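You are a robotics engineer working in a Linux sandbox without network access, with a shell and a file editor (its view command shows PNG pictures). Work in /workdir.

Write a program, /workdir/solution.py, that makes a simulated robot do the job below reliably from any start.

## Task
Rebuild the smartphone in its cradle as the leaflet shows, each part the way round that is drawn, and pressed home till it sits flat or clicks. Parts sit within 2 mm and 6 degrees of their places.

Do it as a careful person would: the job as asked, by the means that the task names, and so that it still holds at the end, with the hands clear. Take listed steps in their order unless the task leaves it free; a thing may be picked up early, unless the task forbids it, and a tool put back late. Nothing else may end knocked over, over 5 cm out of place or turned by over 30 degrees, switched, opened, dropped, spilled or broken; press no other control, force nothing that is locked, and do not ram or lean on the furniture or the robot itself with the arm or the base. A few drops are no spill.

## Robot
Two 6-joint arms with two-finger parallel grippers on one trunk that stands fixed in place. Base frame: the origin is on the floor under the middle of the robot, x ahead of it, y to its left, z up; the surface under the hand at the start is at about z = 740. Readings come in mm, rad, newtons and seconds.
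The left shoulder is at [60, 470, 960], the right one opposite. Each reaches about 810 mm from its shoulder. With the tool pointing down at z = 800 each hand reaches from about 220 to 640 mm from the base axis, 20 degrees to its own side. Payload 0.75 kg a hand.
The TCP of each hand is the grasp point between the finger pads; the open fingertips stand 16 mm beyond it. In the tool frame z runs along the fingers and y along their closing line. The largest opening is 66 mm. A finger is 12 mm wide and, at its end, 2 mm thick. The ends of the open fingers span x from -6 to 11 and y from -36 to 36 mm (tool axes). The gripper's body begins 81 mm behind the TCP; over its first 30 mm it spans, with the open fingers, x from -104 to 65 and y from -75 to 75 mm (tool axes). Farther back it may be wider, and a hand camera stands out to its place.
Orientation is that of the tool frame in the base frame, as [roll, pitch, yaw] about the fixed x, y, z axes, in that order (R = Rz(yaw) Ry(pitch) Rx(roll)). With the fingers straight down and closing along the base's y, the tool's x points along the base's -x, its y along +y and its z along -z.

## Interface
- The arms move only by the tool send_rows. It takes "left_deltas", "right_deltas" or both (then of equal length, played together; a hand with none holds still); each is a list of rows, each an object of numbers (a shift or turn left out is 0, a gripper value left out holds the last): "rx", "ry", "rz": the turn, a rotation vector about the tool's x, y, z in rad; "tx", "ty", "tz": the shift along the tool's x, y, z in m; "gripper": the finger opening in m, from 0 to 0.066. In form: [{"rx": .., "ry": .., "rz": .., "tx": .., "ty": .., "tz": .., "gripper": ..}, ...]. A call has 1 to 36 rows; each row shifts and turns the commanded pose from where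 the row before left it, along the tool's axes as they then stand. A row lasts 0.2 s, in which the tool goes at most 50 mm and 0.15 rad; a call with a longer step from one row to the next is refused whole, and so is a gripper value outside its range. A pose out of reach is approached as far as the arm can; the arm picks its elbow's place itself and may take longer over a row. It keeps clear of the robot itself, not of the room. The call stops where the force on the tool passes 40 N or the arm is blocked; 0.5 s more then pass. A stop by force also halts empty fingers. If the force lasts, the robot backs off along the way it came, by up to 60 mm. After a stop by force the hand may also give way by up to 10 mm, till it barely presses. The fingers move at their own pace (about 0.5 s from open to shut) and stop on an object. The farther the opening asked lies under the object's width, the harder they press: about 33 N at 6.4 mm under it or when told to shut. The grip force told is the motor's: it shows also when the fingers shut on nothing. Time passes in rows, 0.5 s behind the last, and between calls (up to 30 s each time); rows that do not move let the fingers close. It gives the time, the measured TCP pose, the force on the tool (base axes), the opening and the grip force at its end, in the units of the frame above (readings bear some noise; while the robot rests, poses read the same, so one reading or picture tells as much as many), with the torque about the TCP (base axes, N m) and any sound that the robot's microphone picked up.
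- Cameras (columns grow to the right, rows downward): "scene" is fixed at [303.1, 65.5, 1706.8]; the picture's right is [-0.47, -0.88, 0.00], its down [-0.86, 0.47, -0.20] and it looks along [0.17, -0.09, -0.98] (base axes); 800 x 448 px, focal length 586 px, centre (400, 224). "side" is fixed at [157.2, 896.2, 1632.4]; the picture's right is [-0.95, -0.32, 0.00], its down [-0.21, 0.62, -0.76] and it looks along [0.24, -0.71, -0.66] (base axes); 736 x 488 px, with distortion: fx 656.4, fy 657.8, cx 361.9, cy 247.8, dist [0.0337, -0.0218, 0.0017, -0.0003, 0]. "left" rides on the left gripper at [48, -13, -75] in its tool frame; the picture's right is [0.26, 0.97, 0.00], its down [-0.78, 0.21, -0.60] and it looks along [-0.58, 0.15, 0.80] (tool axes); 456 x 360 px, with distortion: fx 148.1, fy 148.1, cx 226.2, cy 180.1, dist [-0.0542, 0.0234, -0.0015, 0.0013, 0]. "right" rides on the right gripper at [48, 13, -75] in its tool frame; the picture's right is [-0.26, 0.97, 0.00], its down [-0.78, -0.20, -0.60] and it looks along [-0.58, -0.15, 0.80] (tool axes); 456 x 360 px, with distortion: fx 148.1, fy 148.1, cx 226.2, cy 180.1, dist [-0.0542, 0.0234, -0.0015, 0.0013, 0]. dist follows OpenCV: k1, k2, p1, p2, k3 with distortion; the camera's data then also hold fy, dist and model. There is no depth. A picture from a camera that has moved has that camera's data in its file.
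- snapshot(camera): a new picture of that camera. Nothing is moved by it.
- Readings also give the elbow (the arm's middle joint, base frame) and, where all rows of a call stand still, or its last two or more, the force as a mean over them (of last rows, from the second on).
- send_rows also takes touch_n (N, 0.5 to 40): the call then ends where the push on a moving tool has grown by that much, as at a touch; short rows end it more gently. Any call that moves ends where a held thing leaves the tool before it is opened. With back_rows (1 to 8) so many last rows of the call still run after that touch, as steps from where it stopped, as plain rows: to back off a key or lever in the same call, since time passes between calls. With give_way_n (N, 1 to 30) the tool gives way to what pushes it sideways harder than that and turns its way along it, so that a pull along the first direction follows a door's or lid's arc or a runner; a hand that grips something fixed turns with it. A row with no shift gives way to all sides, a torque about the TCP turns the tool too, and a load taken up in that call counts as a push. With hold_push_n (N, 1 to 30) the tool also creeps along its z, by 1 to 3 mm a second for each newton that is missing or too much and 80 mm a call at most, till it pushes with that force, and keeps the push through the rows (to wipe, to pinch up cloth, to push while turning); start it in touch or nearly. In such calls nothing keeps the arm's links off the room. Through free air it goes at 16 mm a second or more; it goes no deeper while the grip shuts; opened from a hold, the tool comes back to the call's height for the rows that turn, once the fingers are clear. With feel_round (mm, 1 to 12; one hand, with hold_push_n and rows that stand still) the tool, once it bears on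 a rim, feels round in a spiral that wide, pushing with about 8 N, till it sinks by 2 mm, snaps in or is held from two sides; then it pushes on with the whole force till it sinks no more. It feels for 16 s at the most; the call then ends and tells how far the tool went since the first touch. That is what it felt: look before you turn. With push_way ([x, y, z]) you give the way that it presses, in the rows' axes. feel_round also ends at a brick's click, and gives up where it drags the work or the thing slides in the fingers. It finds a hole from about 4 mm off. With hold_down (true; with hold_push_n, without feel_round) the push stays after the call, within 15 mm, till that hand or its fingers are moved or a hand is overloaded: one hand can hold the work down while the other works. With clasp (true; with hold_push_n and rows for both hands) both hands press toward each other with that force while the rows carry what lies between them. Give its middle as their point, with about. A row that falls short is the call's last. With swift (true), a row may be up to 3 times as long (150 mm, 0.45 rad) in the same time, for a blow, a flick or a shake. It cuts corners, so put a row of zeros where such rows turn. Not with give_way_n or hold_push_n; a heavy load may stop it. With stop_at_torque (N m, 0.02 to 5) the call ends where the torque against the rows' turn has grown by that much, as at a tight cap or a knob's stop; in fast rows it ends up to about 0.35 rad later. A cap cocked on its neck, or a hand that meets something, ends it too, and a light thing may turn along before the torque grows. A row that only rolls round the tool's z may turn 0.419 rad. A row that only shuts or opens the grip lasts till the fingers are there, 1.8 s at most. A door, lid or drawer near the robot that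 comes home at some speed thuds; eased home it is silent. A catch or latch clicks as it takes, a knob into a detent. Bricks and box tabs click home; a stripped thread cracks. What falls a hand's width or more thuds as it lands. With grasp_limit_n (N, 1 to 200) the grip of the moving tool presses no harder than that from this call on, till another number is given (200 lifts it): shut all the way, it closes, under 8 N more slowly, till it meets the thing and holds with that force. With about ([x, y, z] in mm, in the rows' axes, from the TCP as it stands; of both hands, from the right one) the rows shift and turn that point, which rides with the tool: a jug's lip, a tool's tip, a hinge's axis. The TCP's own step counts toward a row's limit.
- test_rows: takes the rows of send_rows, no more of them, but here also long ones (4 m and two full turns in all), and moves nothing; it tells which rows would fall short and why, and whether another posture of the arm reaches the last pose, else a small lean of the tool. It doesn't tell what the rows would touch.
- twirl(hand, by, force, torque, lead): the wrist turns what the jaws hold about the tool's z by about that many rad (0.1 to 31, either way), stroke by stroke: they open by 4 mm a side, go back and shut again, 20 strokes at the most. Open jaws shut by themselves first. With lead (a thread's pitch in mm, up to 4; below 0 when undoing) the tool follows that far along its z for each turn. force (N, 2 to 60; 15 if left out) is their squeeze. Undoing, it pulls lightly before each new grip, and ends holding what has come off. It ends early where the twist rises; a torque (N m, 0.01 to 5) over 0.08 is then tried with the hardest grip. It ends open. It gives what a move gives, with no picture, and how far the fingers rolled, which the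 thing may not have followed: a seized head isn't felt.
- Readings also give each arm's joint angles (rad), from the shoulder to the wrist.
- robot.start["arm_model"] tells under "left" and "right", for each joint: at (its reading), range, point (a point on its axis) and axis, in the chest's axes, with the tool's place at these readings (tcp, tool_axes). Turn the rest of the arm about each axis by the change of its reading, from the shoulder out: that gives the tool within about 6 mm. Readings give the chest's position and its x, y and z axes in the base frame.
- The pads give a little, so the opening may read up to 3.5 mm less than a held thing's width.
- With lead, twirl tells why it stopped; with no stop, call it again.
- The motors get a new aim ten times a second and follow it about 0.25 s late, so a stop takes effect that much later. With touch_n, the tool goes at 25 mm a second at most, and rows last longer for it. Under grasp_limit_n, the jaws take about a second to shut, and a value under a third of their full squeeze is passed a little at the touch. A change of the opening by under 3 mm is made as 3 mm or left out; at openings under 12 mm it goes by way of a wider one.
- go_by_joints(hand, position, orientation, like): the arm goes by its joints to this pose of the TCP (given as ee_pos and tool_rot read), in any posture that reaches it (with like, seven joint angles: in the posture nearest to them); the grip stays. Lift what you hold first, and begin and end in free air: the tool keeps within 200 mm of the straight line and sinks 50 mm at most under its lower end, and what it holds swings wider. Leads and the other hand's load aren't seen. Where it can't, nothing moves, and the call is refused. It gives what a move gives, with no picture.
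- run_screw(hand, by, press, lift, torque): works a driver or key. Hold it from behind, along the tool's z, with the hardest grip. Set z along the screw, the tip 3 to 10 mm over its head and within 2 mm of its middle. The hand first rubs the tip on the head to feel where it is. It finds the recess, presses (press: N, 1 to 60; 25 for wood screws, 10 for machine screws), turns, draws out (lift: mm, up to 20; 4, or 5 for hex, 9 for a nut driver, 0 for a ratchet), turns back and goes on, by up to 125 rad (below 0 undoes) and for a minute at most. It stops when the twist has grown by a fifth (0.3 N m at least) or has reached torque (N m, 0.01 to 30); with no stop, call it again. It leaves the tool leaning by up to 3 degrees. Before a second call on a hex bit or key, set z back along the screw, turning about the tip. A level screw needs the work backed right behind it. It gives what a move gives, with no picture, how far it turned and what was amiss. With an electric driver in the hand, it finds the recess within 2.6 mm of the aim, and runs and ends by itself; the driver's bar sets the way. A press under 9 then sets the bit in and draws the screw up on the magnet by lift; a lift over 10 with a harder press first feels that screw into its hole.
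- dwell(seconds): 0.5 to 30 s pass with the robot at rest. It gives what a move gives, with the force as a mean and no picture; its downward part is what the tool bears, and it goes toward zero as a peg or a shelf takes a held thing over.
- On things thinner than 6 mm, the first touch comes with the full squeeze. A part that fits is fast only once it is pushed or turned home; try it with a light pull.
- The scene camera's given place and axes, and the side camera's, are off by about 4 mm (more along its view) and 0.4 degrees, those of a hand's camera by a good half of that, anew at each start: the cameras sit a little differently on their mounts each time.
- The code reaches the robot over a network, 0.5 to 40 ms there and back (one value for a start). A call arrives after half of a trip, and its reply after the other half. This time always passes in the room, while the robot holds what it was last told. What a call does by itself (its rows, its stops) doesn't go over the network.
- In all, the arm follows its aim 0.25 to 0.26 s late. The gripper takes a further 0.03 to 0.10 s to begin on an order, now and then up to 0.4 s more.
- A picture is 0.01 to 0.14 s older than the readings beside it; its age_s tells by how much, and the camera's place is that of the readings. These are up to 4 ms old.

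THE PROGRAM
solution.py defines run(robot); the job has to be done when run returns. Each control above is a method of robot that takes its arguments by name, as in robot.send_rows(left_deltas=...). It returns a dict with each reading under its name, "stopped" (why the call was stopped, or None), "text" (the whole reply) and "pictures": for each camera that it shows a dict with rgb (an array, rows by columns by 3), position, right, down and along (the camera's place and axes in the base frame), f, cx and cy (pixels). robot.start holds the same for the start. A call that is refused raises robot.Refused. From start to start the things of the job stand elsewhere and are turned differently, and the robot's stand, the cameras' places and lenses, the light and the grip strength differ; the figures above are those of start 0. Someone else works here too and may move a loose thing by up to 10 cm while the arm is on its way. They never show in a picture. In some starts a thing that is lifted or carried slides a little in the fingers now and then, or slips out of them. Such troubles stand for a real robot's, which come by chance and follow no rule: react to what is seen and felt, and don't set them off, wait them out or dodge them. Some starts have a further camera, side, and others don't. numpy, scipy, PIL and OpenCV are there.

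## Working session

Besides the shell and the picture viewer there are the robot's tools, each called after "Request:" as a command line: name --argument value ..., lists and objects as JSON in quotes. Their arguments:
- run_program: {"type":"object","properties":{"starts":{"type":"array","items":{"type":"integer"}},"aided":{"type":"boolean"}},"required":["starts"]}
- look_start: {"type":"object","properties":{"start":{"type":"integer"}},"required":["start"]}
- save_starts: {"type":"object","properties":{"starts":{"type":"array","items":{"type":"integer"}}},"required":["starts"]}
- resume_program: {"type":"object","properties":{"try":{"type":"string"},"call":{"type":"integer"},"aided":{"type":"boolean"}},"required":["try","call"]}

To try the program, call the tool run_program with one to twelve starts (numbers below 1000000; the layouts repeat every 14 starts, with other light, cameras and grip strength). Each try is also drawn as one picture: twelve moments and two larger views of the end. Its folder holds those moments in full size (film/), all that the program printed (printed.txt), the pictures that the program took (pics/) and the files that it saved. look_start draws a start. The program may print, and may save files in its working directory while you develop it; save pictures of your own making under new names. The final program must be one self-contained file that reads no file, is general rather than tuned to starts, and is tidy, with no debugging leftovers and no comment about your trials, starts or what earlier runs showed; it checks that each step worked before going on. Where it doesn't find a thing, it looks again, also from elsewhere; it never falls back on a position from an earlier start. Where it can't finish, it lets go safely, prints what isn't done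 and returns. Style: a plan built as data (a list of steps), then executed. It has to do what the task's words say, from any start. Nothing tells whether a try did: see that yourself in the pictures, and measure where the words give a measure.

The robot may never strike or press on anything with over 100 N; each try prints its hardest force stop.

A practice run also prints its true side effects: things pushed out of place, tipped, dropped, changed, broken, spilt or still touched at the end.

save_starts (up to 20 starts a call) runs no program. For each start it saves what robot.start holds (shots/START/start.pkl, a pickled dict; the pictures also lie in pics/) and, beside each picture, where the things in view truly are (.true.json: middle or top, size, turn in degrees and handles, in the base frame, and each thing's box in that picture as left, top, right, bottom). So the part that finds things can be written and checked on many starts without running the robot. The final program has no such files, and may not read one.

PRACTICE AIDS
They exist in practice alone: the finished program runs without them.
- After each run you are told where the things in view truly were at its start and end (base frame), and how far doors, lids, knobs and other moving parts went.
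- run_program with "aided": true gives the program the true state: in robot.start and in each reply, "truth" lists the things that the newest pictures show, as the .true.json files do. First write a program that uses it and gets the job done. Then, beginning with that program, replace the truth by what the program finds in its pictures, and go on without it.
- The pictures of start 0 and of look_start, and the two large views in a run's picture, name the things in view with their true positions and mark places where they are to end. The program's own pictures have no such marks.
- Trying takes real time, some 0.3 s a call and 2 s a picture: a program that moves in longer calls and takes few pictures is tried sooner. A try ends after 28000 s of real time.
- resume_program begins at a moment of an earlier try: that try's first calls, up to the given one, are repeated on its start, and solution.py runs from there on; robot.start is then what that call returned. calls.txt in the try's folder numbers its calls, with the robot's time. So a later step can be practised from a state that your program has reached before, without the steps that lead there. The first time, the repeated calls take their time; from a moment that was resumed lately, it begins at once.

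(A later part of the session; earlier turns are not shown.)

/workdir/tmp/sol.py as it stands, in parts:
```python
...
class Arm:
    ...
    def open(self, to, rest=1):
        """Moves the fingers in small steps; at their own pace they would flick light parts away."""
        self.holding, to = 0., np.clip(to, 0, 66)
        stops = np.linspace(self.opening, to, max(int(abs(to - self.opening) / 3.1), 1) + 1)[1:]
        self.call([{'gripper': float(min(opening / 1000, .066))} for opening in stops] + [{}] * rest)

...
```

```bash
cd /workdir && cat > tmp/bt1.py <<'E'
import sys,re,glob
name=sys.argv[1]
for b in sys.argv[2:]:
  for f in sorted(glob.glob(f'runs/{b}_*/trace.txt')):
    cur=None; out=[]; pushes=[]; shut=''
    for l in open(f):
        if l.startswith('LEG'): cur=l[4:].startswith(name); pushes=[]
        if not cur: continue
        n=lambda s:[float(x) for x in re.findall(r'-?\d+\.?\d*',s)]
        if l.startswith('   shut'): shut='%5.2f'%n(l)[2]
        if l.startswith('   push ['): pushes.append(n(l))
        if 'OFFSET' in l: off=n(l.split('[')[1])
        if 'DRAWN' in l:
            v=n(l.split('corner')[1])
            print(f[5:16],'shut',shut,' | '.join('%5.1f %5.1f %5.1f %4.0f %4.0f'%tuple(p[:5]) for p in pushes),'=> %5.1f %5.1f %5.1f %4.0f %4.0f %4.0f'%tuple(v[:6]),'OK' if v[6]>-.95 and v[7]<1.15 else '--')
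            pushes=[]
E
python3 tmp/bt1.py battery 061 074
```

```text
061_start60 shut  0.56   0.0   0.7  -1.6  -28  -30 |  -0.4  -0.4  -1.3  -37  -24 |  -0.2  -0.5  -1.1  -13  -15 =>  -0.1  -0.2  -0.8  -10  -10   -3 OK
061_start61 shut -0.25   1.6   0.5  -0.5   32  -31 |   0.7  -0.9  -0.4   26  -28 |  -0.9  -0.9  -1.0   17  -21 =>  -0.3  -0.1  -0.6   14  -10   -2 OK
061_start62 shut -0.96  -0.6   2.3  -0.7  -30  -26 |  -0.9  -0.2  -0.5  -34  -24 |  -1.1  -0.1  -0.5  -12  -17 =>  -0.2   0.0  -1.0  -25  -25    1 OK
061_start63 shut  0.01  -0.2   1.1  -1.3  -31  -23 |  -0.8  -0.2  -1.2  -29  -20 |  -1.1  -0.2  -0.8   -9  -12 =>  -0.2   0.1  -0.1   -4   -2    3 OK
061_start64 shut  0.34   0.7   1.8  -0.9   36  -33 |  -0.4  -0.4  -0.8   35  -30 |  -0.6  -0.7  -0.6   10  -28 =>  -0.3  -0.0  -0.6    8  -19   -2 OK
061_start65 shut -1.52  -0.5   1.4  -0.8  -31  -26 |  -1.1   0.1  -1.1  -29  -24 |  -1.1  -0.4  -0.9   -8  -20 =>  -0.2  -0.2  -1.0   -4  -19   -1 OK
061_start66 shut -0.13   1.1   0.8  -0.2  -28  -34 |  -0.7  -0.7  -1.2  -24  -28 |  -1.2  -0.6  -1.1  -12  -27 =>  -0.4  -0.1  -0.3   -9  -12    1 OK
061_start67 shut -0.44   2.7   2.4  -0.1  -30  -34 |   0.2  -0.2  -0.8  -26  -26 |  -0.1  -0.2  -0.6  -11  -22 =>  -0.2  -0.3  -0.3   -9   -8    1 OK
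061_start68 shut  0.43   0.1   0.0  -0.9  -26  -34 |  -0.5  -0.3  -0.9  -24  -31 |  -0.8  -0.3  -0.7   -8  -28 =>  -0.2  -0.2  -0.4   -9  -15    1 OK
074_start72 shut  0.18  -0.8  -0.3  -1.3   31  -27 |  -0.6  -0.9  -1.5   26  -29 |  -0.6  -0.9  -1.4   13  -26 =>  -0.2  -0.3  -0.6    4  -11    0 OK
074_start73 shut  0.46   1.7   1.4  -0.2  -34  -36 |  -0.3  -0.6  -1.3  -33  -27 |  -0.6  -0.8  -1.1   -3  -17 =>  -0.1  -0.5  -0.5   -3  -12   -2 OK
074_start73 shut -0.44   0.2   2.2  -0.3  -34  -24 |  -1.9   0.2  -0.3  -36  -15 |  -3.5  -0.2   0.8  -13    4 =>  -2.5   0.4   2.1   -3   41   14 --
074_start73 shut -0.44  -0.9   2.8  -0.7  -37  -24 |  -1.7   1.4  -0.9  -48  -22 |  -1.9   1.2  -0.5  -37  -12 =>  -2.0   1.6  -0.1  -43    3   24 --
074_start73 shut -0.44   0.3   2.0  -0.7  -35  -25 |  -1.8   1.5  -0.6  -45  -24 |  -2.3   1.6  -0.1  -33  -15 =>  -2.0   1.6  -0.1  -46    1   18 --
074_start73 shut -0.75   0.7   0.1  -0.9  -37  -31 |   0.5  -0.4  -0.7  -35  -26 |   0.1  -0.6  -0.2  -13  -17 =>   0.4  -0.9  -0.3  -15   -6   -2 OK
074_start73 shut -0.48   0.7   2.1  -1.0  -37  -32 |  -1.4   0.5  -1.2  -42  -32 |  -3.0   0.4  -0.6  -25  -24 =>  -2.4   1.2   0.7  -29   12   22 --
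074_start73 shut -0.48  -1.0   2.4  -1.1  -39  -24 |  -1.8   1.4  -0.8  -49  -24 |  -2.3   1.2  -0.3  -31  -12 =>  -2.1   1.7  -0.2  -48    0   23 --
074_start73 shut -0.48   2.1   2.1  -0.8  -39  -32 |   0.4  -1.1  -1.2  -40  -24 |   0.2  -1.2  -0.8   -8  -16 =>   0.4  -1.0  -0.5   -6   -5   -5 --
074_start73 shut -0.06   1.3   2.5   0.8  -36  -34 |  -0.2  -0.8   0.9  -39  -28 |  -0.5  -0.7   0.9  -13  -22 =>   0.4  -1.2  -0.4  -19  -11   -5 --
074_start73 shut -0.06   0.3   1.9  -0.6  -38  -23 |  -2.2   1.0  -0.8  -45  -15 |  -2.7   0.7  -0.4  -29  -11 =>  -2.3   1.1   0.4  -35   13   18 --
074_start73 shut -0.06   1.7   2.0  -0.5  -32  -34 |  -0.0  -0.6  -0.7  -34  -27 |  -0.3  -0.8  -0.6  -11  -22 =>   0.1  -1.2  -0.1  -18   -1   -6 --
074_start73 shut -0.75   0.9   0.8  -0.8  -40  -29 |   0.2  -0.4  -1.0  -42  -28 |  -0.1  -1.1  -0.5  -16  -22 =>   0.4  -1.1  -0.7  -19  -13   -6 --
074_start73 shut -0.75   0.2   1.0  -0.8  -38  -28 |  -0.1   0.7  -0.8  -41  -28 |  -0.3  -0.5  -0.3  -12  -24 =>  -0.5  -0.9   0.9  -21   26   -1 OK
074_start73 shut  0.25  -0.7   2.7  -0.4  -34  -25 |  -2.5   1.1  -0.3  -38  -19 |  -3.6   0.3   0.8  -16   -5 =>  -2.6   0.5   1.4  -22   27   23 --
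074_start73 shut  0.25  -0.1   1.8  -0.5  -36  -23 |  -2.0   1.1  -0.8  -46  -21 |  -2.6   0.8  -0.1  -22  -12 =>  -2.5   0.9   0.8  -33   19   31 --
074_start73 shut  0.25   0.2   2.1  -0.5  -35  -28 |  -1.7   1.0  -0.8  -45  -27 |  -2.3   0.3  -0.4  -20  -19 =>  -2.4   0.3   1.5  -16   33   15 --
074_start73 shut -0.19   0.2   1.6  -0.7  -39  -29 |  -1.9   0.8  -0.8  -47  -22 |  -2.7   0.6  -0.4  -30  -11 =>  -2.4   0.6   1.3  -25   31   15 --
074_start73 shut -0.19   0.8   1.0  -0.4  -35  -27 |  -0.5  -0.7   0.1  -36  -20 |  -2.6  -0.8   0.1  -10    0 =>  -2.4  -0.9   2.1   -7   47   11 --
074_start73 shut  0.77   0.4   0.1  -1.2  -36  -30 |   0.4  -0.7  -1.1  -37  -27 |   0.2  -1.1  -0.8   -6  -22 =>   0.4  -1.1  -0.7  -10  -13   -7 --
074_start73 shut  0.77  -0.6   2.3  -0.5  -37  -24 |  -1.8   0.9  -0.3  -41  -19 |  -2.3   0.7   0.6  -19   -6 =>  -2.5   0.9   0.8  -32   20   20 --
074_start73 shut  0.77   1.2   2.2  -0.8  -36  -28 |  -0.1   0.9  -0.8  -44  -29 |  -2.3   1.2  -0.3  -29  -19 =>  -2.2   1.3   0.0  -43    3   21 --
074_start73 shut  0.35   1.4   1.3  -0.3  -30  -31 |   1.0  -0.2  -0.4  -34  -25 |   0.0  -1.5   0.3  -15  -13 =>   0.5  -1.7  -0.2   -8  -32   15 --
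074_start73 shut  0.35   0.5   1.8  -0.5  -39  -25 |  -0.3   1.2  -0.6  -43  -25 |  -2.5   1.1   0.0  -26   -8 =>  -2.4   1.1   0.5  -33   14   19 --
074_start73 shut  0.35   0.6   1.9  -0.6  -36  -29 |  -1.7   1.5  -0.9  -46  -27 |  -2.5   1.4  -0.1  -22  -16 =>  -2.4   1.1   0.6  -31   16   23 --
074_start73 shut -1.37  -1.2   2.5  -0.8  -32  -26 |  -1.9   1.3  -0.8  -44  -23 |  -2.1   1.4  -0.4  -31  -12 =>  -1.9   1.4  -0.7  -51   -6   14 --
074_start73 shut -1.37   1.3   1.4  -0.7  -34  -32 |   0.2  -0.7  -1.2  -39  -26 |  -0.1  -1.2  -1.5  -15  -25 =>   0.5  -1.6  -0.7  -15  -11  -12 --
074_start73 shut -1.37   0.1   2.6  -1.1  -40  -30 |  -1.7   1.0  -1.0  -46  -24 |  -2.4   0.9  -0.1  -30  -12 =>  -2.3   1.1   0.3  -42   13   20 --
074_start73 shut  0.05   1.0   2.3  -0.5  -35  -30 |  -2.2   1.1  -0.7  -45  -22 |  -2.6   0.7  -0.2  -29  -14 =>  -2.5   0.8   0.8  -29   17   20 --
074_start73 shut  0.05   1.3   1.6  -0.6  -35  -33 |   0.6  -0.8  -0.3  -38  -25 |  -0.1  -1.3  -0.2   -7  -14 =>   0.3  -1.4   0.2    2    1   -9 --
074_start73 shut  0.05   1.3   2.2  -0.7  -35  -29 |  -0.1   0.8  -1.1  -46  -25 |  -2.5   0.5  -0.3  -26  -19 =>  -2.3   0.5   1.0  -27   23   10 --
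074_start73 shut -0.25   1.2   2.3  -0.5  -41  -27 |  -0.7   1.0  -0.7  -47  -19 |  -2.3   0.8   0.3  -31   -3 =>  -2.3   1.2   0.3  -36   12   21 --
074_start73 shut -0.25   1.3   2.8  -0.8  -38  -27 |   0.3   0.2  -0.5  -43  -24 |  -0.5  -0.1   0.7  -18  -12 =>  -0.2  -0.4   0.5  -26   -3    9 OK
074_start74 shut -0.14   0.1   0.7  -1.6  -30  -24 |  -0.3  -0.9  -1.2  -28  -21 |  -0.2  -0.9  -1.5  -13  -14 =>  -0.0  -0.4  -0.7   -8   -4   -3 OK
074_start75 shut -0.07  -0.6   0.0  -1.6   23  -27 |  -1.1  -0.8  -1.7   18  -26 |  -1.2  -0.9  -1.2   11  -19 =>  -0.4  -0.0  -0.7    4  -15   -4 OK
074_start76 shut  0.03  -0.2   1.4  -0.6  -32  -22 |  -1.0  -0.8  -0.4  -36  -21 |  -0.8  -0.7  -0.5  -11  -16 =>  -0.2  -0.3   0.1   -9   -1   -1 OK
074_start77 shut  0.33   0.3   1.9  -0.6  -28  -27 |  -0.7  -0.0  -0.3  -25  -26 |  -0.8   0.2  -0.3   -9  -19 =>  -0.2  -0.3   0.4   -5   -5   -2 OK
074_start78 shut -0.27   1.4   1.9  -0.4   31  -31 |  -1.0  -0.6  -1.3   27  -22 |  -1.1  -0.7  -0.8   10  -13 =>  -0.2  -0.0  -0.2    7    1   -2 OK
074_start79 shut  0.14   1.6   0.7   0.3  -30  -36 |   1.0  -0.6   0.4  -27  -34 |  -0.9  -0.9   0.9   -7  -25 =>  -1.0  -0.7   1.6   -0  -17   11 --
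074_start79 shut  0.14   2.0   1.7   1.0  -28  -41 |   0.4  -0.6   0.8  -25  -35 |  -1.1  -0.7   1.2  -17  -30 =>  -1.3  -0.8   2.3  -20    1   14 --
074_start79 shut  0.14   1.0   1.6   0.7  -34  -39 |  -0.5  -0.6   0.6  -29  -35 |  -1.0  -0.7   1.1   -5  -29 =>  -1.0  -0.5   1.9   -4   -8    8 --
074_start79 shut -0.10  -0.2   1.8  -0.8  -34  -28 |  -0.4  -0.2  -0.9  -34  -28 |  -0.3  -0.0  -0.9   -8  -34 =>  -0.3  -0.2  -0.4   -7  -17   -1 OK
074_start80 shut  0.47   1.9   1.1   1.0  -32  -36 |  -0.1  -1.1   1.2  -28  -31 |  -3.7  -2.5   1.9    2  -14 =>  -3.4  -2.4   2.0    1   -7    9 --
074_start80 shut  0.47   1.7   1.9   0.8  -31  -39 |  -1.4  -2.5   1.1  -24  -33 |  -3.7  -4.8   0.1  -11  -15 =>  -3.6  -4.8   1.7  -12   24   18 --
074_start80 shut  0.47   1.3   1.6   0.9  -31  -37 |  -1.5  -2.1   1.1  -22  -31 |  -4.0  -5.6   0.2  -10  -22 =>  -3.7  -6.0   1.5  -14   16   23 --
074_start80 shut -0.28  -0.2   0.1  -1.1  -26  -30 |  -0.3  -0.1  -1.0  -25  -30 |  -0.6  -0.1  -0.8  -12  -18 =>  -0.2  -0.2   0.0  -14   -6    1 OK
074_start81 shut  0.32   1.5  -0.1  -0.1  -20  -37 |   0.3  -0.5  -0.2  -20  -32 |  -1.1  -0.4  -0.3   -8  -25 =>  -0.3  -0.3  -0.1  -20  -16   -3 OK
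074_start82 shut -1.16   0.1   1.5  -0.1  -26  -25 |  -0.8  -0.8  -0.6  -21  -21 |  -1.4  -0.3  -0.0   -3   -7 =>  -0.4   0.0   0.0   -0   -5    6 OK
074_start83 shut  0.51   1.4   1.3   0.6  -32  -35 |  -0.2  -0.5  -0.3  -27  -28 |  -0.1  -0.4  -0.2   -8  -18 =>  -0.0  -0.1  -0.3  -13  -11   -5 OK
```

```bash
cd /workdir && cat src/e_sight.py; cat src/c_match.py
```

```text
# ------------------------------------------------------------------------------------------------ sight

WORK_DEPTH = 690.


def tones(colours):
    """Colours in terms in which a change of the light is a mere shift."""
    bright = np.maximum(colours[..., :1], 0)
    return np.concatenate([.5 * np.log((bright + 30) / 200), 2 * colours[..., 1:] / (bright + 50)], -1)


class Sight:
    """Measures and finds things in the pictures of the hand cameras."""

    def __init__(self, robot, belief):
        self.robot, self.belief = robot, belief

    def bodies(self, names, seen_from=None):
        return [(SHAPES[name], self.belief.pose(name, seen_from)) for name in names]

    def others(self, but):
        return [name for name in self.belief.local if name in SHAPES and name not in but]

    def fingers(self, arm):
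        return finger_shape(arm.opening), self.belief.pose(arm.tool, arm.camera)

    def picture(self, arm):
        taken = self.robot.snapshot(camera=arm.hand)['pictures'][arm.hand]
        log_picture(self, arm, taken)  #D
        return Picture(taken, arm.blur)

    def match(self, arm, picture, name, without=()):
        """Fits a thing, with what lies on it, to a picture."""
        T, J = self.belief.locate(name, arm.camera)
        prior = J @ self.belief.cov @ J.T + np.diag(np.square(spread(.06, .1, .001, .001)))
        names = [] if name == arm.tool else self.belief.family(name, without)
        still = self.bodies(self.others(names), arm.camera) + [(TABLE, self.belief.pose(None, arm.camera))]
        moving, still = (self.bodies(names, arm.camera), still + [self.fingers(arm)]) if names else ([self.fingers(arm)], still)
        size = np.abs(moving[0][0].corners[:, :2]).max()
        doubt = np.sqrt(np.diag(prior) @ np.square([1, 1, .3, .3 * size, .3 * size, size])) * picture.focal[0] / np.linalg.norm(T[:3, 3])
        steps = [step for step, limit in ((6, 6), (3, 2.5), (1.7, 1)) if doubt > limit and size > 6 * step] + [1, 1]
        shift, information, template = align(picture, moving, still, T, prior, steps)
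        return template, (J, prior, shift, information)

    def accept(self, arm, name, template, finding):
        likeness, support = template.likeness(), template.support()
        log_match(arm, name, template, finding, likeness, support)  #D
        if likeness < .62 or support < (np.clip(1.25 - likeness, .3, .45) if name in PARTS else .3):
            return False
        self.belief.learn(*finding)
        if likeness > .8:
            arm.blur = float(np.sqrt(np.clip(arm.blur ** 2 + template.softer, .3, 2.5)))
        return True

    def see(self, arm, picture, name, without=()):
        """Tells whether a thing shows where it is believed to be, and takes in its exact pose if so."""
        return self.accept(arm, name, *self.match(arm, picture, name, without))

    def tell_way_round(self, arm, picture, name):
        """Takes a part to lie the other way round, or on its other face, if the picture is more like that."""
        def rating(other):
            self.belief.local[name] = other
            return self.match(arm, picture, name)[0].rating()

        pose = self.belief.local[name]
        others = [pose @ turned for turned in faces_of(name)[1:] + [flat(yaw=np.pi)] * (PARTS[name].period == 360)]
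        ratings = [rating(other) - .07 for other in others] + [rating(pose)]
        note('   ends', name, np.array(ratings), level=2 if np.argmax(ratings) == len(others) else 0)  #D
        if np.argmax(ratings) < len(others):
            self.belief.put(name, self.belief.parent[name], others[np.argmax(ratings)], spread(3, 1.5, .05, .1))

    def relief(self, x, y, half, pitch, but):
        """A function that gives the height of the known things under points, for a square around (x, y)."""
        bodies = [(TABLE, np.eye(4))] + self.bodies(self.others(but))
        heights = from_above(bodies, x, y, half, pitch)[2]

        def height_under(points):
            cells = np.clip(np.round((np.asarray(points)[..., :2] - (x, y)) / pitch).astype(int) + len(heights) // 2, 0, len(heights) - 1)
            return heights[cells[..., 1], cells[..., 0]]
        return height_under

    def candidates(self, arm, picture, name, centre, radius, yaws, count):
        """Level poses around centre at which the picture is more like the thing's top view than like the known things."""
        family = self.belief.family(name)
        bodies, camera = self.bodies(family, name), self.belief.pose(arm.camera)
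        corners = np.vstack([apply(T, shape.corners) for shape, T in bodies])
        extent, plane = np.hypot(*corners[:, :2].T).max(), centre[2] + .6 * corners[:, 2].max()
        pitch = max(extent / 45, .8 * (camera[2, 3] - plane) / picture.focal[0])
        half = extent + 6 * pitch
        paints, known, _ = from_above([(TABLE, np.eye(4))] + self.bodies(self.others(family)), *centre[:2], radius + half, pitch)
        steps = (np.arange(len(known)) - len(known) // 2) * pitch
        x, y = np.meshgrid(steps + centre[0], steps + centre[1])
        points = apply(inv(camera), np.c_[x.ravel(), y.ravel(), np.full(x.size, plane)])
        colours, inside = picture.sample(points, 1)
        hidden = grow(raster([self.fingers(arm)], -2, -2, .02, 200, 200)[0] > 0, 2)
        cells = np.clip(np.round((points[:, :2] / np.maximum(points[:, 2:], 1) + 2) / .02), 0, 199).astype(int)
        inside = (inside & ~hidden[cells[:, 1], cells[:, 0]]).reshape(x.shape) & (paints != UNKNOWN)[known] & (x < WORK_DEPTH)
        image, behind = tones(colours).reshape(*x.shape, 3), tones(np.array([colour_of(paint) for paint in paints]))[known]
        for limit in (.18, .12, .08):
            plain = inside & np.isin(paints, ('table', 'mat'))[known] & (np.linalg.norm((image - behind)[..., 1:], axis=2) < limit)
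            image -= np.median((image - behind)[plain], axis=0) if plain.any() else 0

        def misfit(tone):
            return np.float32(np.minimum(np.square(image - tone).sum(2) / .08, 1) * inside)

        def mean_under(layer, mask, weights=1):
            return cv2.matchTemplate(np.float32(layer), np.float32(mask * weights / mask.sum()), cv2.TM_CCORR)

        strange, scores = misfit(behind), []
        gains = {paint: strange - misfit(tones(colour_of(paint))) for shape, _ in bodies for paint in set(shape.paints) & set(PAINTS)}
        for yaw in yaws:
            paints, pattern, _ = from_above([(shape, flat(yaw=yaw) @ T) for shape, T in bodies], 0, 0, half, pitch)
            body = (paints != UNKNOWN)[pattern]
            core, ring = ~grow(~body, 1), grow(body, 5) & ~grow(body, 3)
            drawn = smooth(np.float32(tones(np.array([colour_of(paint) for paint in paints]))[pattern]), .7)
            drawn -= drawn[core].mean(0)
            colours = sum(mean_under(gains[paint], body, pattern == number) for number, paint in enumerate(paints) if paint in gains)
            common = sum(mean_under(image[..., i], core, drawn[..., i]) for i in range(3))
            variance = mean_under(np.square(image).sum(2), core) - sum(mean_under(image[..., i], core) ** 2 for i in range(3))
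            markings = 2 * common / (variance + np.square(drawn[core]).sum(1).mean() + .001) * mean_under(inside, core) ** 3
            scores.append(colours + markings - .7 * mean_under(np.where(inside, strange, .3), ring))
        scores, found = np.array(scores), []
        for _ in range(count):
            which, row, column = np.unravel_index(scores.argmax(), scores.shape)
            found.append(flat(*(centre[:2] + (np.array([column, row]) - scores.shape[1] // 2) * pitch), centre[2], yaws[which]))
            note('     rough %.3f' % scores.max(), found[-1][:2, 3], np.degrees(yaws[which]).round(), level=3)  #D
            for layer, yaw in zip(scores, yaws):
                if np.cos(yaw - yaws[which]) > .7 or len(found) > 2:
                    cv2.circle(layer, (column, row), 8, -9, -1)
        return found

    def search(self, arm, picture, name, centre, radius, yaws, sigma, least_rating=0.):
        """Looks for a thing around a point; takes in the best match, or else leaves the belief as it is."""
        belief, loose = self.belief, name in PARTS
        before = dict(belief.local), dict(belief.parent), belief.cov.copy()
        poses = self.candidates(arm, picture, name, np.array(centre, float), radius, yaws, 8)
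        if loose:
            poses = self.resting(arm, name, poses, centre, radius)
        results = []
        for pose in (pose @ face for pose in poses for face in faces_of(name)):
            upright = pose[2, 2] > 0
            doubt = sigma if upright else sigma * (1, 1, .25, .1, .1, 1)
            belief.put(name, None, pose, doubt)
            template, finding = self.match(arm, picture, name)
            rating = template.rating()
            note('   candidate', name, pose[:3, 3], np.degrees(yaw_of(pose)).round(), upright, '%.2f %.2f %.2f view %.2f %.2f' % (template.likeness(), template.support(), rating, template.in_view(0), template.in_view(5)), level=2)  #D
            contrast, share, least = (0, .55, least_rating) if upright else (5, .75, 1.5)
            if name in LARGE or template.in_view(contrast) > share and rating > least:
                results.append((rating, pose, doubt, template, finding))
                if rating > 1.9:
                    break
        if results:
            _, pose, doubt, template, finding = max(results, key=lambda result: result[0])
            belief.put(name, None, pose, doubt)
            if template.support() > .45 and self.accept(arm, name, template, finding):
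                belief.loosen(name, doubt / 2)
                self.see(arm, picture, name)
                return True
        belief.local, belief.parent, belief.cov = before
        return False

    def resting(self, arm, name, poses, centre, radius):
        """Moves poses along the line of sight onto what lies under them, and leaves out those that other parts take up."""
        (length, width, height), eye = PARTS[name].size, self.belief.pose(arm.camera)[:3, 3]
        height_under = self.relief(*centre[:2], radius + 100, 2, self.belief.family(name))
        kept = []
        for pose in poses:
            z = np.median(height_under(apply(pose, at_height(np.vstack([rect(length * s, width * s) for s in (.1, .3, .5)]), 0))))
            x, y, _ = eye + (pose[:3, 3] - eye) * (eye[2] - z - .6 * height) / (eye[2] - pose[2, 3] - .6 * height)
            taken = [other for other in self.others([name, FRAME, BOARD]) if other in PARTS
                     and np.hypot(*(self.belief.pose(other)[:2, 3] - (x, y))) < 7]
            if z > TABLE_Z - 5 and not taken:
                kept.append(flat(x, y, z, yaw_of(pose)))
        return kept
# ------------------------------------------------------------------------------------------------ matching

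RGB_TO_YCC = np.array([[.299, .587, .114], [-.169, -.331, .5], [.5, -.419, -.081]], np.float32) * 1.7
HUE_WEIGHTS = np.float32([1, 2, 2])


def colour_of(paint):
    name, _, side = paint.partition('|')
    return RGB_TO_YCC @ np.array(PAINTS.get(name, (0, 0, 0)), np.float32) * (.72 if side else 1)


def smooth(image, sigma):
    return cv2.GaussianBlur(image, (0, 0), sigma)


def grow(mask, by):
    return cv2.dilate(mask.astype(np.uint8), cv2.getStructuringElement(cv2.MORPH_ELLIPSE, (2 * by + 1,) * 2)) > 0


def raster(bodies, x0, y0, pitch, width, height):
    """Draws (shape, pose in the camera) pairs on a grid of the plane z = 1.

    Returns each pixel's face number, its inverse depth, and the paint and body number of each face."""
    xs = (x0 + pitch * np.arange(width)).astype(np.float32)
    ys = (y0 + pitch * np.arange(height)).astype(np.float32)
    near, face = np.zeros((height, width), np.float32), np.zeros((height, width), np.int16)
    drawn = [(UNKNOWN, -1)]
    for body, (shape, T) in enumerate(bodies):
        corners, normals, first = apply(T, shape.corners), shape.normals @ T[:3, :3].T, shape.first[:-1]
        offsets = np.sum(normals * corners[first], 1)
        cells = (corners[:, :2] / np.maximum(corners[:, 2:], 1e-3) - (x0, y0)) / pitch
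        low = np.clip(np.ceil(np.minimum.reduceat(cells, first)), 0, (width, height)).astype(int)
        high = np.clip(np.floor(np.maximum.reduceat(cells, first)) + 1, 0, (width, height)).astype(int)
        behind = np.minimum.reduceat(corners[:, 2], first) < 1
        low[behind], high[behind] = 0, (width, height)
        edges = np.cross(corners[shape.next], corners)
        edges[np.abs(edges[:, 0]) < 1e-9, 0] = 1e-9
        slope, start, is_left = -edges[:, 1:2] / edges[:, :1], -edges[:, 2:] / edges[:, :1], edges[:, :1] > 0
        planes = (normals / np.minimum(offsets, -1e-3)[:, None]).astype(np.float32)
        facing = (offsets < -1e-3) & (high > low).all(1) & (np.maximum.reduceat(corners[:, 2], first) > 1)
        for f in np.flatnonzero(facing):
            ring = slice(shape.first[f], shape.first[f + 1])
            box = slice(low[f, 1], high[f, 1]), slice(low[f, 0], high[f, 0])
            x, y = xs[box[1]], ys[box[0]]
            cut = slope[ring] * y + start[ring]
            left = np.where(is_left[ring], cut, -1e9).max(0).astype(np.float32)[:, None]
            right = np.where(is_left[ring], 1e9, cut).min(0).astype(np.float32)[:, None]
            nearness = (planes[f, 1] * y + planes[f, 2])[:, None] + planes[f, 0] * x
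            front = (x >= left) & (x <= right) & (nearness > near[box])
            np.copyto(near[box], nearness, where=front)
            np.copyto(face[box], len(drawn), where=front)
            drawn.append((shape.paints[f], body))
    return face, near, drawn


def from_above(bodies, x, y, half, pitch):
    """The paints, and each pixel's paint number and height, in a square around (x, y); columns run along x, rows along y."""
    size, distance, level = 2 * int(half / pitch) + 1, 15000., apply(bodies[0][1], bodies[0][0].corners[0])[2]
    view, corner = inv(pose_of(np.diag([1., -1, -1]), (x, y, level + distance))), -(size // 2) * pitch / distance
    face, near, drawn = raster([(shape, view @ T) for shape, T in bodies], corner, corner, pitch / distance, size, size)
    paints, numbers = np.unique([paint.partition('|')[0] for paint, _ in drawn], return_inverse=True)
    return paints, numbers[face[::-1]], level + distance - 1 / np.maximum(near[::-1], .5 / distance)


class Picture:
    def __init__(self, taken, blur=.7):
        self.image = taken['rgb'].astype(np.float32) @ RGB_TO_YCC.T
        self.focal = np.array([taken['f'], taken.get('fy', taken['f'])])
        self.centre = np.array([taken['cx'], taken['cy']])
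        self.size = np.array(self.image.shape[1::-1])
        self.distortion = taken.get('dist', (0, 0, 0, 0, 0))
        U, _, V = np.linalg.svd(np.array([taken['right'], taken['down'], taken['along']], float).T)
        self.pose = pose_of(U @ V, taken['position'])
        self.blur, self.levels = blur, {}

    def sample(self, points, step):
        """The colours at which points in the camera's axes show, smoothed for a step in pixels, and which are in view."""
        if step not in self.levels:
            self.levels[step] = smooth(self.image, .8 * np.sqrt(step * step - 1)) if step > 1 else self.image
        x, y = (points[:, :2] / np.maximum(points[:, 2:], 1)).T
        k1, k2, p1, p2, _ = self.distortion
        r2 = np.minimum(x * x + y * y, 6)
        gain = 1 + r2 * (k1 + k2 * r2)
        u = self.focal[0] * (x * gain + 2 * p1 * x * y + p2 * (r2 + 2 * x * x)) + self.centre[0]
        v = self.focal[1] * (y * gain + p1 * (r2 + 2 * y * y) + 2 * p2 * x * y) + self.centre[1]
        inside = (u > 1) & (u < self.size[0] - 2) & (v > 1) & (v < self.size[1] - 2)
        u, v = (np.resize(a.astype(np.float32), (len(points) // 256 + 1, 256)) for a in (u, v))
        colours = cv2.remap(self.levels[step], u, v, cv2.INTER_CUBIC, borderMode=cv2.BORDER_REPLICATE)
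        return colours.reshape(-1, 3)[:len(points)], inside


class Template:
    """The models as the camera should see them, kept for a band of pixels along the edges of the moving ones."""

    def __init__(self, picture, moving, still, step):
        self.picture, self.step, self.empty = picture, step, True
        self.pitch = pitch = step / picture.focal[0]
        corners = np.vstack([apply(T, shape.corners) for shape, T in moving])
        seen = corners[:, :2] / np.maximum(corners[:, 2:], 5)
        self.low = low = np.maximum(seen.min(0) - 6 * pitch, -picture.centre / picture.focal)
        high = np.minimum(seen.max(0) + 6 * pitch, (picture.size - picture.centre) / picture.focal)
        width, height = np.ceil((high - low) / pitch).astype(int)
        self.size = height, width
        if min(self.size) < 8:
            return
        fine, blur = (3, picture.blur) if step == 1 else (2, .8)
        face, near, drawn = raster(moving + still, *(low - pitch * (fine - 1) / (2 * fine)), pitch / fine, width * fine, height * fine)
        drawn = [(UNKNOWN if step == 1 and paint.startswith(SHADOWY) else paint, body) for paint, body in drawn]
        paints = [UNKNOWN] + sorted({paint for paint, _ in drawn} - {UNKNOWN})
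        label = np.array([paints.index(paint) for paint, _ in drawn], np.uint8)[face]
        mine = np.array([0 <= body < len(moving) for _, body in drawn])[face]

        def pooled(mask):
            return cv2.resize(mask.view(np.uint8) * 255, (width, height), interpolation=cv2.INTER_AREA) > 0

        square, reach = np.ones((3, 3), np.uint8), int(1.5 + 1.5 * blur)
        own = cv2.dilate(near * mine, square)
        edges = pooled((cv2.dilate(label, square) != cv2.erode(label, square)) & (own > 0))
        known = ~grow(pooled((label == 0) | ~mine & (own > 0) & (near > own * 1.012)), reach)
        known[[0, 1, -2, -1]] = known[:, [0, 1, -2, -1]] = False
        band = grow(edges, reach + 2) & known
        self.at, self.core, self.extent = np.nonzero(band), grow(edges, reach)[band], grow(edges, reach).sum()
        if self.core.sum() < 20:
            return
        self.empty, count = False, len(self.core)
        own, mine = (layer[fine // 2::fine, fine // 2::fine] for layer in (own, mine))
        self.label, self.palette = label[fine // 2::fine, fine // 2::fine], np.array([colour_of(p) for p in paints])  #D
        self.inner = ~grow(~mine, reach + 1)[band]
        nearness = np.where(mine, cv2.dilate(own, square), cv2.dilate(own, np.ones((2 * reach + 5,) * 2, np.uint8)))[band]
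        self.points = np.c_[low[0] + pitch * self.at[1], low[1] + pitch * self.at[0], np.ones(count)] / np.maximum(nearness, 1e-4)[:, None]
        slot = np.full(self.size, -1)
        slot[band] = np.arange(count)
        beside = (slot[self.at[0] + dy, self.at[1] + dx] for dy, dx in ((0, 1), (0, -1), (1, 0), (-1, 0)))
        self.beside = [np.where(other < 0, slot[band], other) for other in beside]
        shares, colours = [], []
        self.kept = []  #D
        for number, box in enumerate(ndimage.find_objects(label), 1):
            if box is None:
                continue
            y, x = (slice(max(b.start // fine - reach - 2, 0), min(b.stop // fine + reach + 3, n)) for b, n in zip(box, self.size))
            rows = slot[y, x]
            if rows.max() >= 0:
                patch = (label[y.start * fine:y.stop * fine, x.start * fine:x.stop * fine] == number).astype(np.float32)
                patch = smooth(cv2.resize(patch, rows.shape[::-1], interpolation=cv2.INTER_AREA), blur)
                shares.append(np.zeros((2, count), np.float32))
                shares[-1][:, rows[rows >= 0]] = patch[rows >= 0], (smooth(patch, .9) if step == 1 else patch)[rows >= 0]
                colours.append(colour_of(paints[number]))
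                self.kept.append(paints[number])  #D
        self.bright_share, self.hue_share = np.stack(shares, 2)
        self.colours = self.nominal = np.array(colours)
        self.trust = np.ones(count, np.float32)

    def painted(self, colours):
        return np.hstack([self.bright_share @ colours[:, :1], self.hue_share @ colours[:, 1:]])

    def gradients(self, values):
        east, west, south, north = (values[other] for other in self.beside)
        return (east - west) / 2, (south - north) / 2, east + west + south + north - 4 * values

    def around(self, values, sigma):
        sheet = np.zeros(self.size + values.shape[1:], np.float32)
        sheet[self.at] = values
        box = (int(2.4 * sigma) | 1,) * 2
        return (smooth(sheet, sigma) if sigma < 2 else cv2.blur(cv2.blur(sheet, box), box))[self.at]

    def explain(self, shift, freedom):
        """What is left of the picture once light and paints are fitted, with the moving bodies shifted."""
        image, self.inside = self.picture.sample(apply(shift, self.points), self.step)
        weight = self.inside * (self.trust + .02)
        sums = self.around(np.c_[weight * image[:, 0], weight * (self.bright_share @ self.colours[:, 0])], 5) + 1e-2
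        shade = sums[:, 0] / sums[:, 1]
        level = (weight @ image[:, 0] + 1) / (weight @ (self.bright_share @ self.nominal[:, 0]) + 1)
        image /= (np.clip(shade * (weight.sum() + 1e-6) / (weight @ shade + 1e-6), .3, 3) * level)[:, None]
        if freedom:
            ridge, fitted = 1.5 / freedom, []
            for share, channels in ((self.bright_share, slice(0, 1)), (self.hue_share, slice(1, 3))):
                weighted = (share * weight[:, None]).T
                fitted.append(np.linalg.solve(weighted @ share + ridge * np.eye(len(weighted)),
                                              weighted @ image[:, channels] + ridge * self.nominal[:, channels]))
            self.colours = np.hstack(fitted).astype(np.float32)
        self.image, self.model = image, self.painted(self.colours)
        return image - self.model

    def normal_equations(self, shift, anchor, freedom, scale):
        """Least squares for a further shift, counted in the axes of anchor."""
        rest = self.explain(shift, freedom)
        gx, gy, bend = self.gradients(self.model)
        slope = (gx * gx + gy * gy).sum(1)
        use = self.core & self.inside & (slope > 12)
        bend = bend[:, 0] * use
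        self.softer = float((self.trust * bend) @ rest[:, 0] / ((self.trust * bend) @ bend + 1e3))
        rest[:, 0] -= self.softer * bend
        local = self.around(np.c_[(rest * rest).sum(1), slope], .8)
        self.trust = (1 / (1 + local[:, 0] / (3 * scale ** 2 + .5 * local[:, 1]))).astype(np.float32)
        points, weight, gx, gy, rest = self.points[use], self.trust[use] / (1 + slope[use] / 2500), gx[use], gy[use], rest[use]
        flows = []
        for axis in (0, 1):
            way = np.zeros_like(points)
            way[:, axis], way[:, 2] = 1, -points[:, axis] / points[:, 2]
            way /= self.pitch * points[:, 2:]
            flows.append(np.hstack([way @ anchor[:3, :3], np.cross(points - anchor[:3, 3], way) @ anchor[:3, :3]]))
        U, V = flows
        self.last = use, weight, U, V, gx, gy, rest  #D
        xx, xy, yy = ((weight * (a * b).sum(1))[:, None] for a, b in ((gx, gx), (gx, gy), (gy, gy)))
        noise = 8 * max(weight @ (rest * rest).sum(1) / (weight.sum() + 1e-6), 30)
        return ((U.T @ (xx * U + xy * V) + V.T @ (xy * U + yy * V)) / noise,
                -(U.T @ (weight * (gx * rest).sum(1)) + V.T @ (weight * (gy * rest).sum(1))) / noise)

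    def likeness(self):
        """How well the fine structure of the picture goes with that of the model, from -1 to 1."""
        if self.empty:
            return 0.
        inside = self.inside[:, None].astype(np.float32)
        weight = self.around(inside[:, 0], 2.5)[:, None] + 1e-3
        a, b = ((layer - self.around(layer * inside, 2.5) / weight) * inside * self.core[:, None] * HUE_WEIGHTS
                for layer in (self.image, self.painted(.2 * self.nominal + .8 * self.colours)))
        return float((a * b).sum() / np.sqrt((a * a).sum() * (b * b).sum() + 1e-6))

    def support(self, marks=False):
        """The share of the model's edges that the picture shows too, in the colours they should have.

        With marks, only the edges inside the outline count, and against the model if they hardly show."""
        if self.empty:
            return 0.
        seen, drawn = (np.hstack(self.gradients(layer * HUE_WEIGHTS)[:2]) for layer in (self.image, self.painted(self.nominal)))
        power = (drawn * drawn).sum(1)
        weight = self.core * self.inside * (self.inner if marks else 1) * power / (power + 60)
        return float(weight @ (2 * (seen * drawn).sum(1) / ((seen * seen).sum(1) + power + 1e-3) - .25 * marks) / (weight.sum() + 5))

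    def in_view(self, contrast):
        """The share of the model's edges that the picture could show, with at least this contrast."""
        if self.empty:
            return 0.
        slope = self.around(np.square(np.hstack(self.gradients(self.painted(self.nominal) * HUE_WEIGHTS)[:2])).sum(1), 1.5)
        return (self.core & self.inside & (slope >= contrast ** 2)).sum() / self.extent

    def rating(self):
        return self.likeness() + self.support() + self.support(marks=True)


def align(picture, moving, still, anchor, prior, steps):
    """Shifts the moving bodies, as one, till they match the picture; all poses are in the camera's axes.

    Returns the shift in the axes of anchor, the information that the picture gives on it, and the last template."""
    stiffness, shift, information = np.linalg.inv(prior), np.eye(4), np.zeros((6, 6))
    for step in steps:
        now, further = anchor @ shift, np.eye(4)
        template = Template(picture, [(shape, now @ inv(anchor) @ T) for shape, T in moving], still, step)
        for i in range(0 if template.empty else 9):
            freedom, scale = (1 if i else .05, 8) if step == 1 else (.03 * (i > 2), 16)
            information, pull = template.normal_equations(now @ further @ inv(now), now, freedom, scale)
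            change = np.linalg.solve(information + stiffness, pull - stiffness @ untwist(shift @ further))
            further = further @ twist(change)
            if i > 1 and change @ information @ change < .1:
                break
        shift = shift @ further
    return untwist(shift), information, template
```

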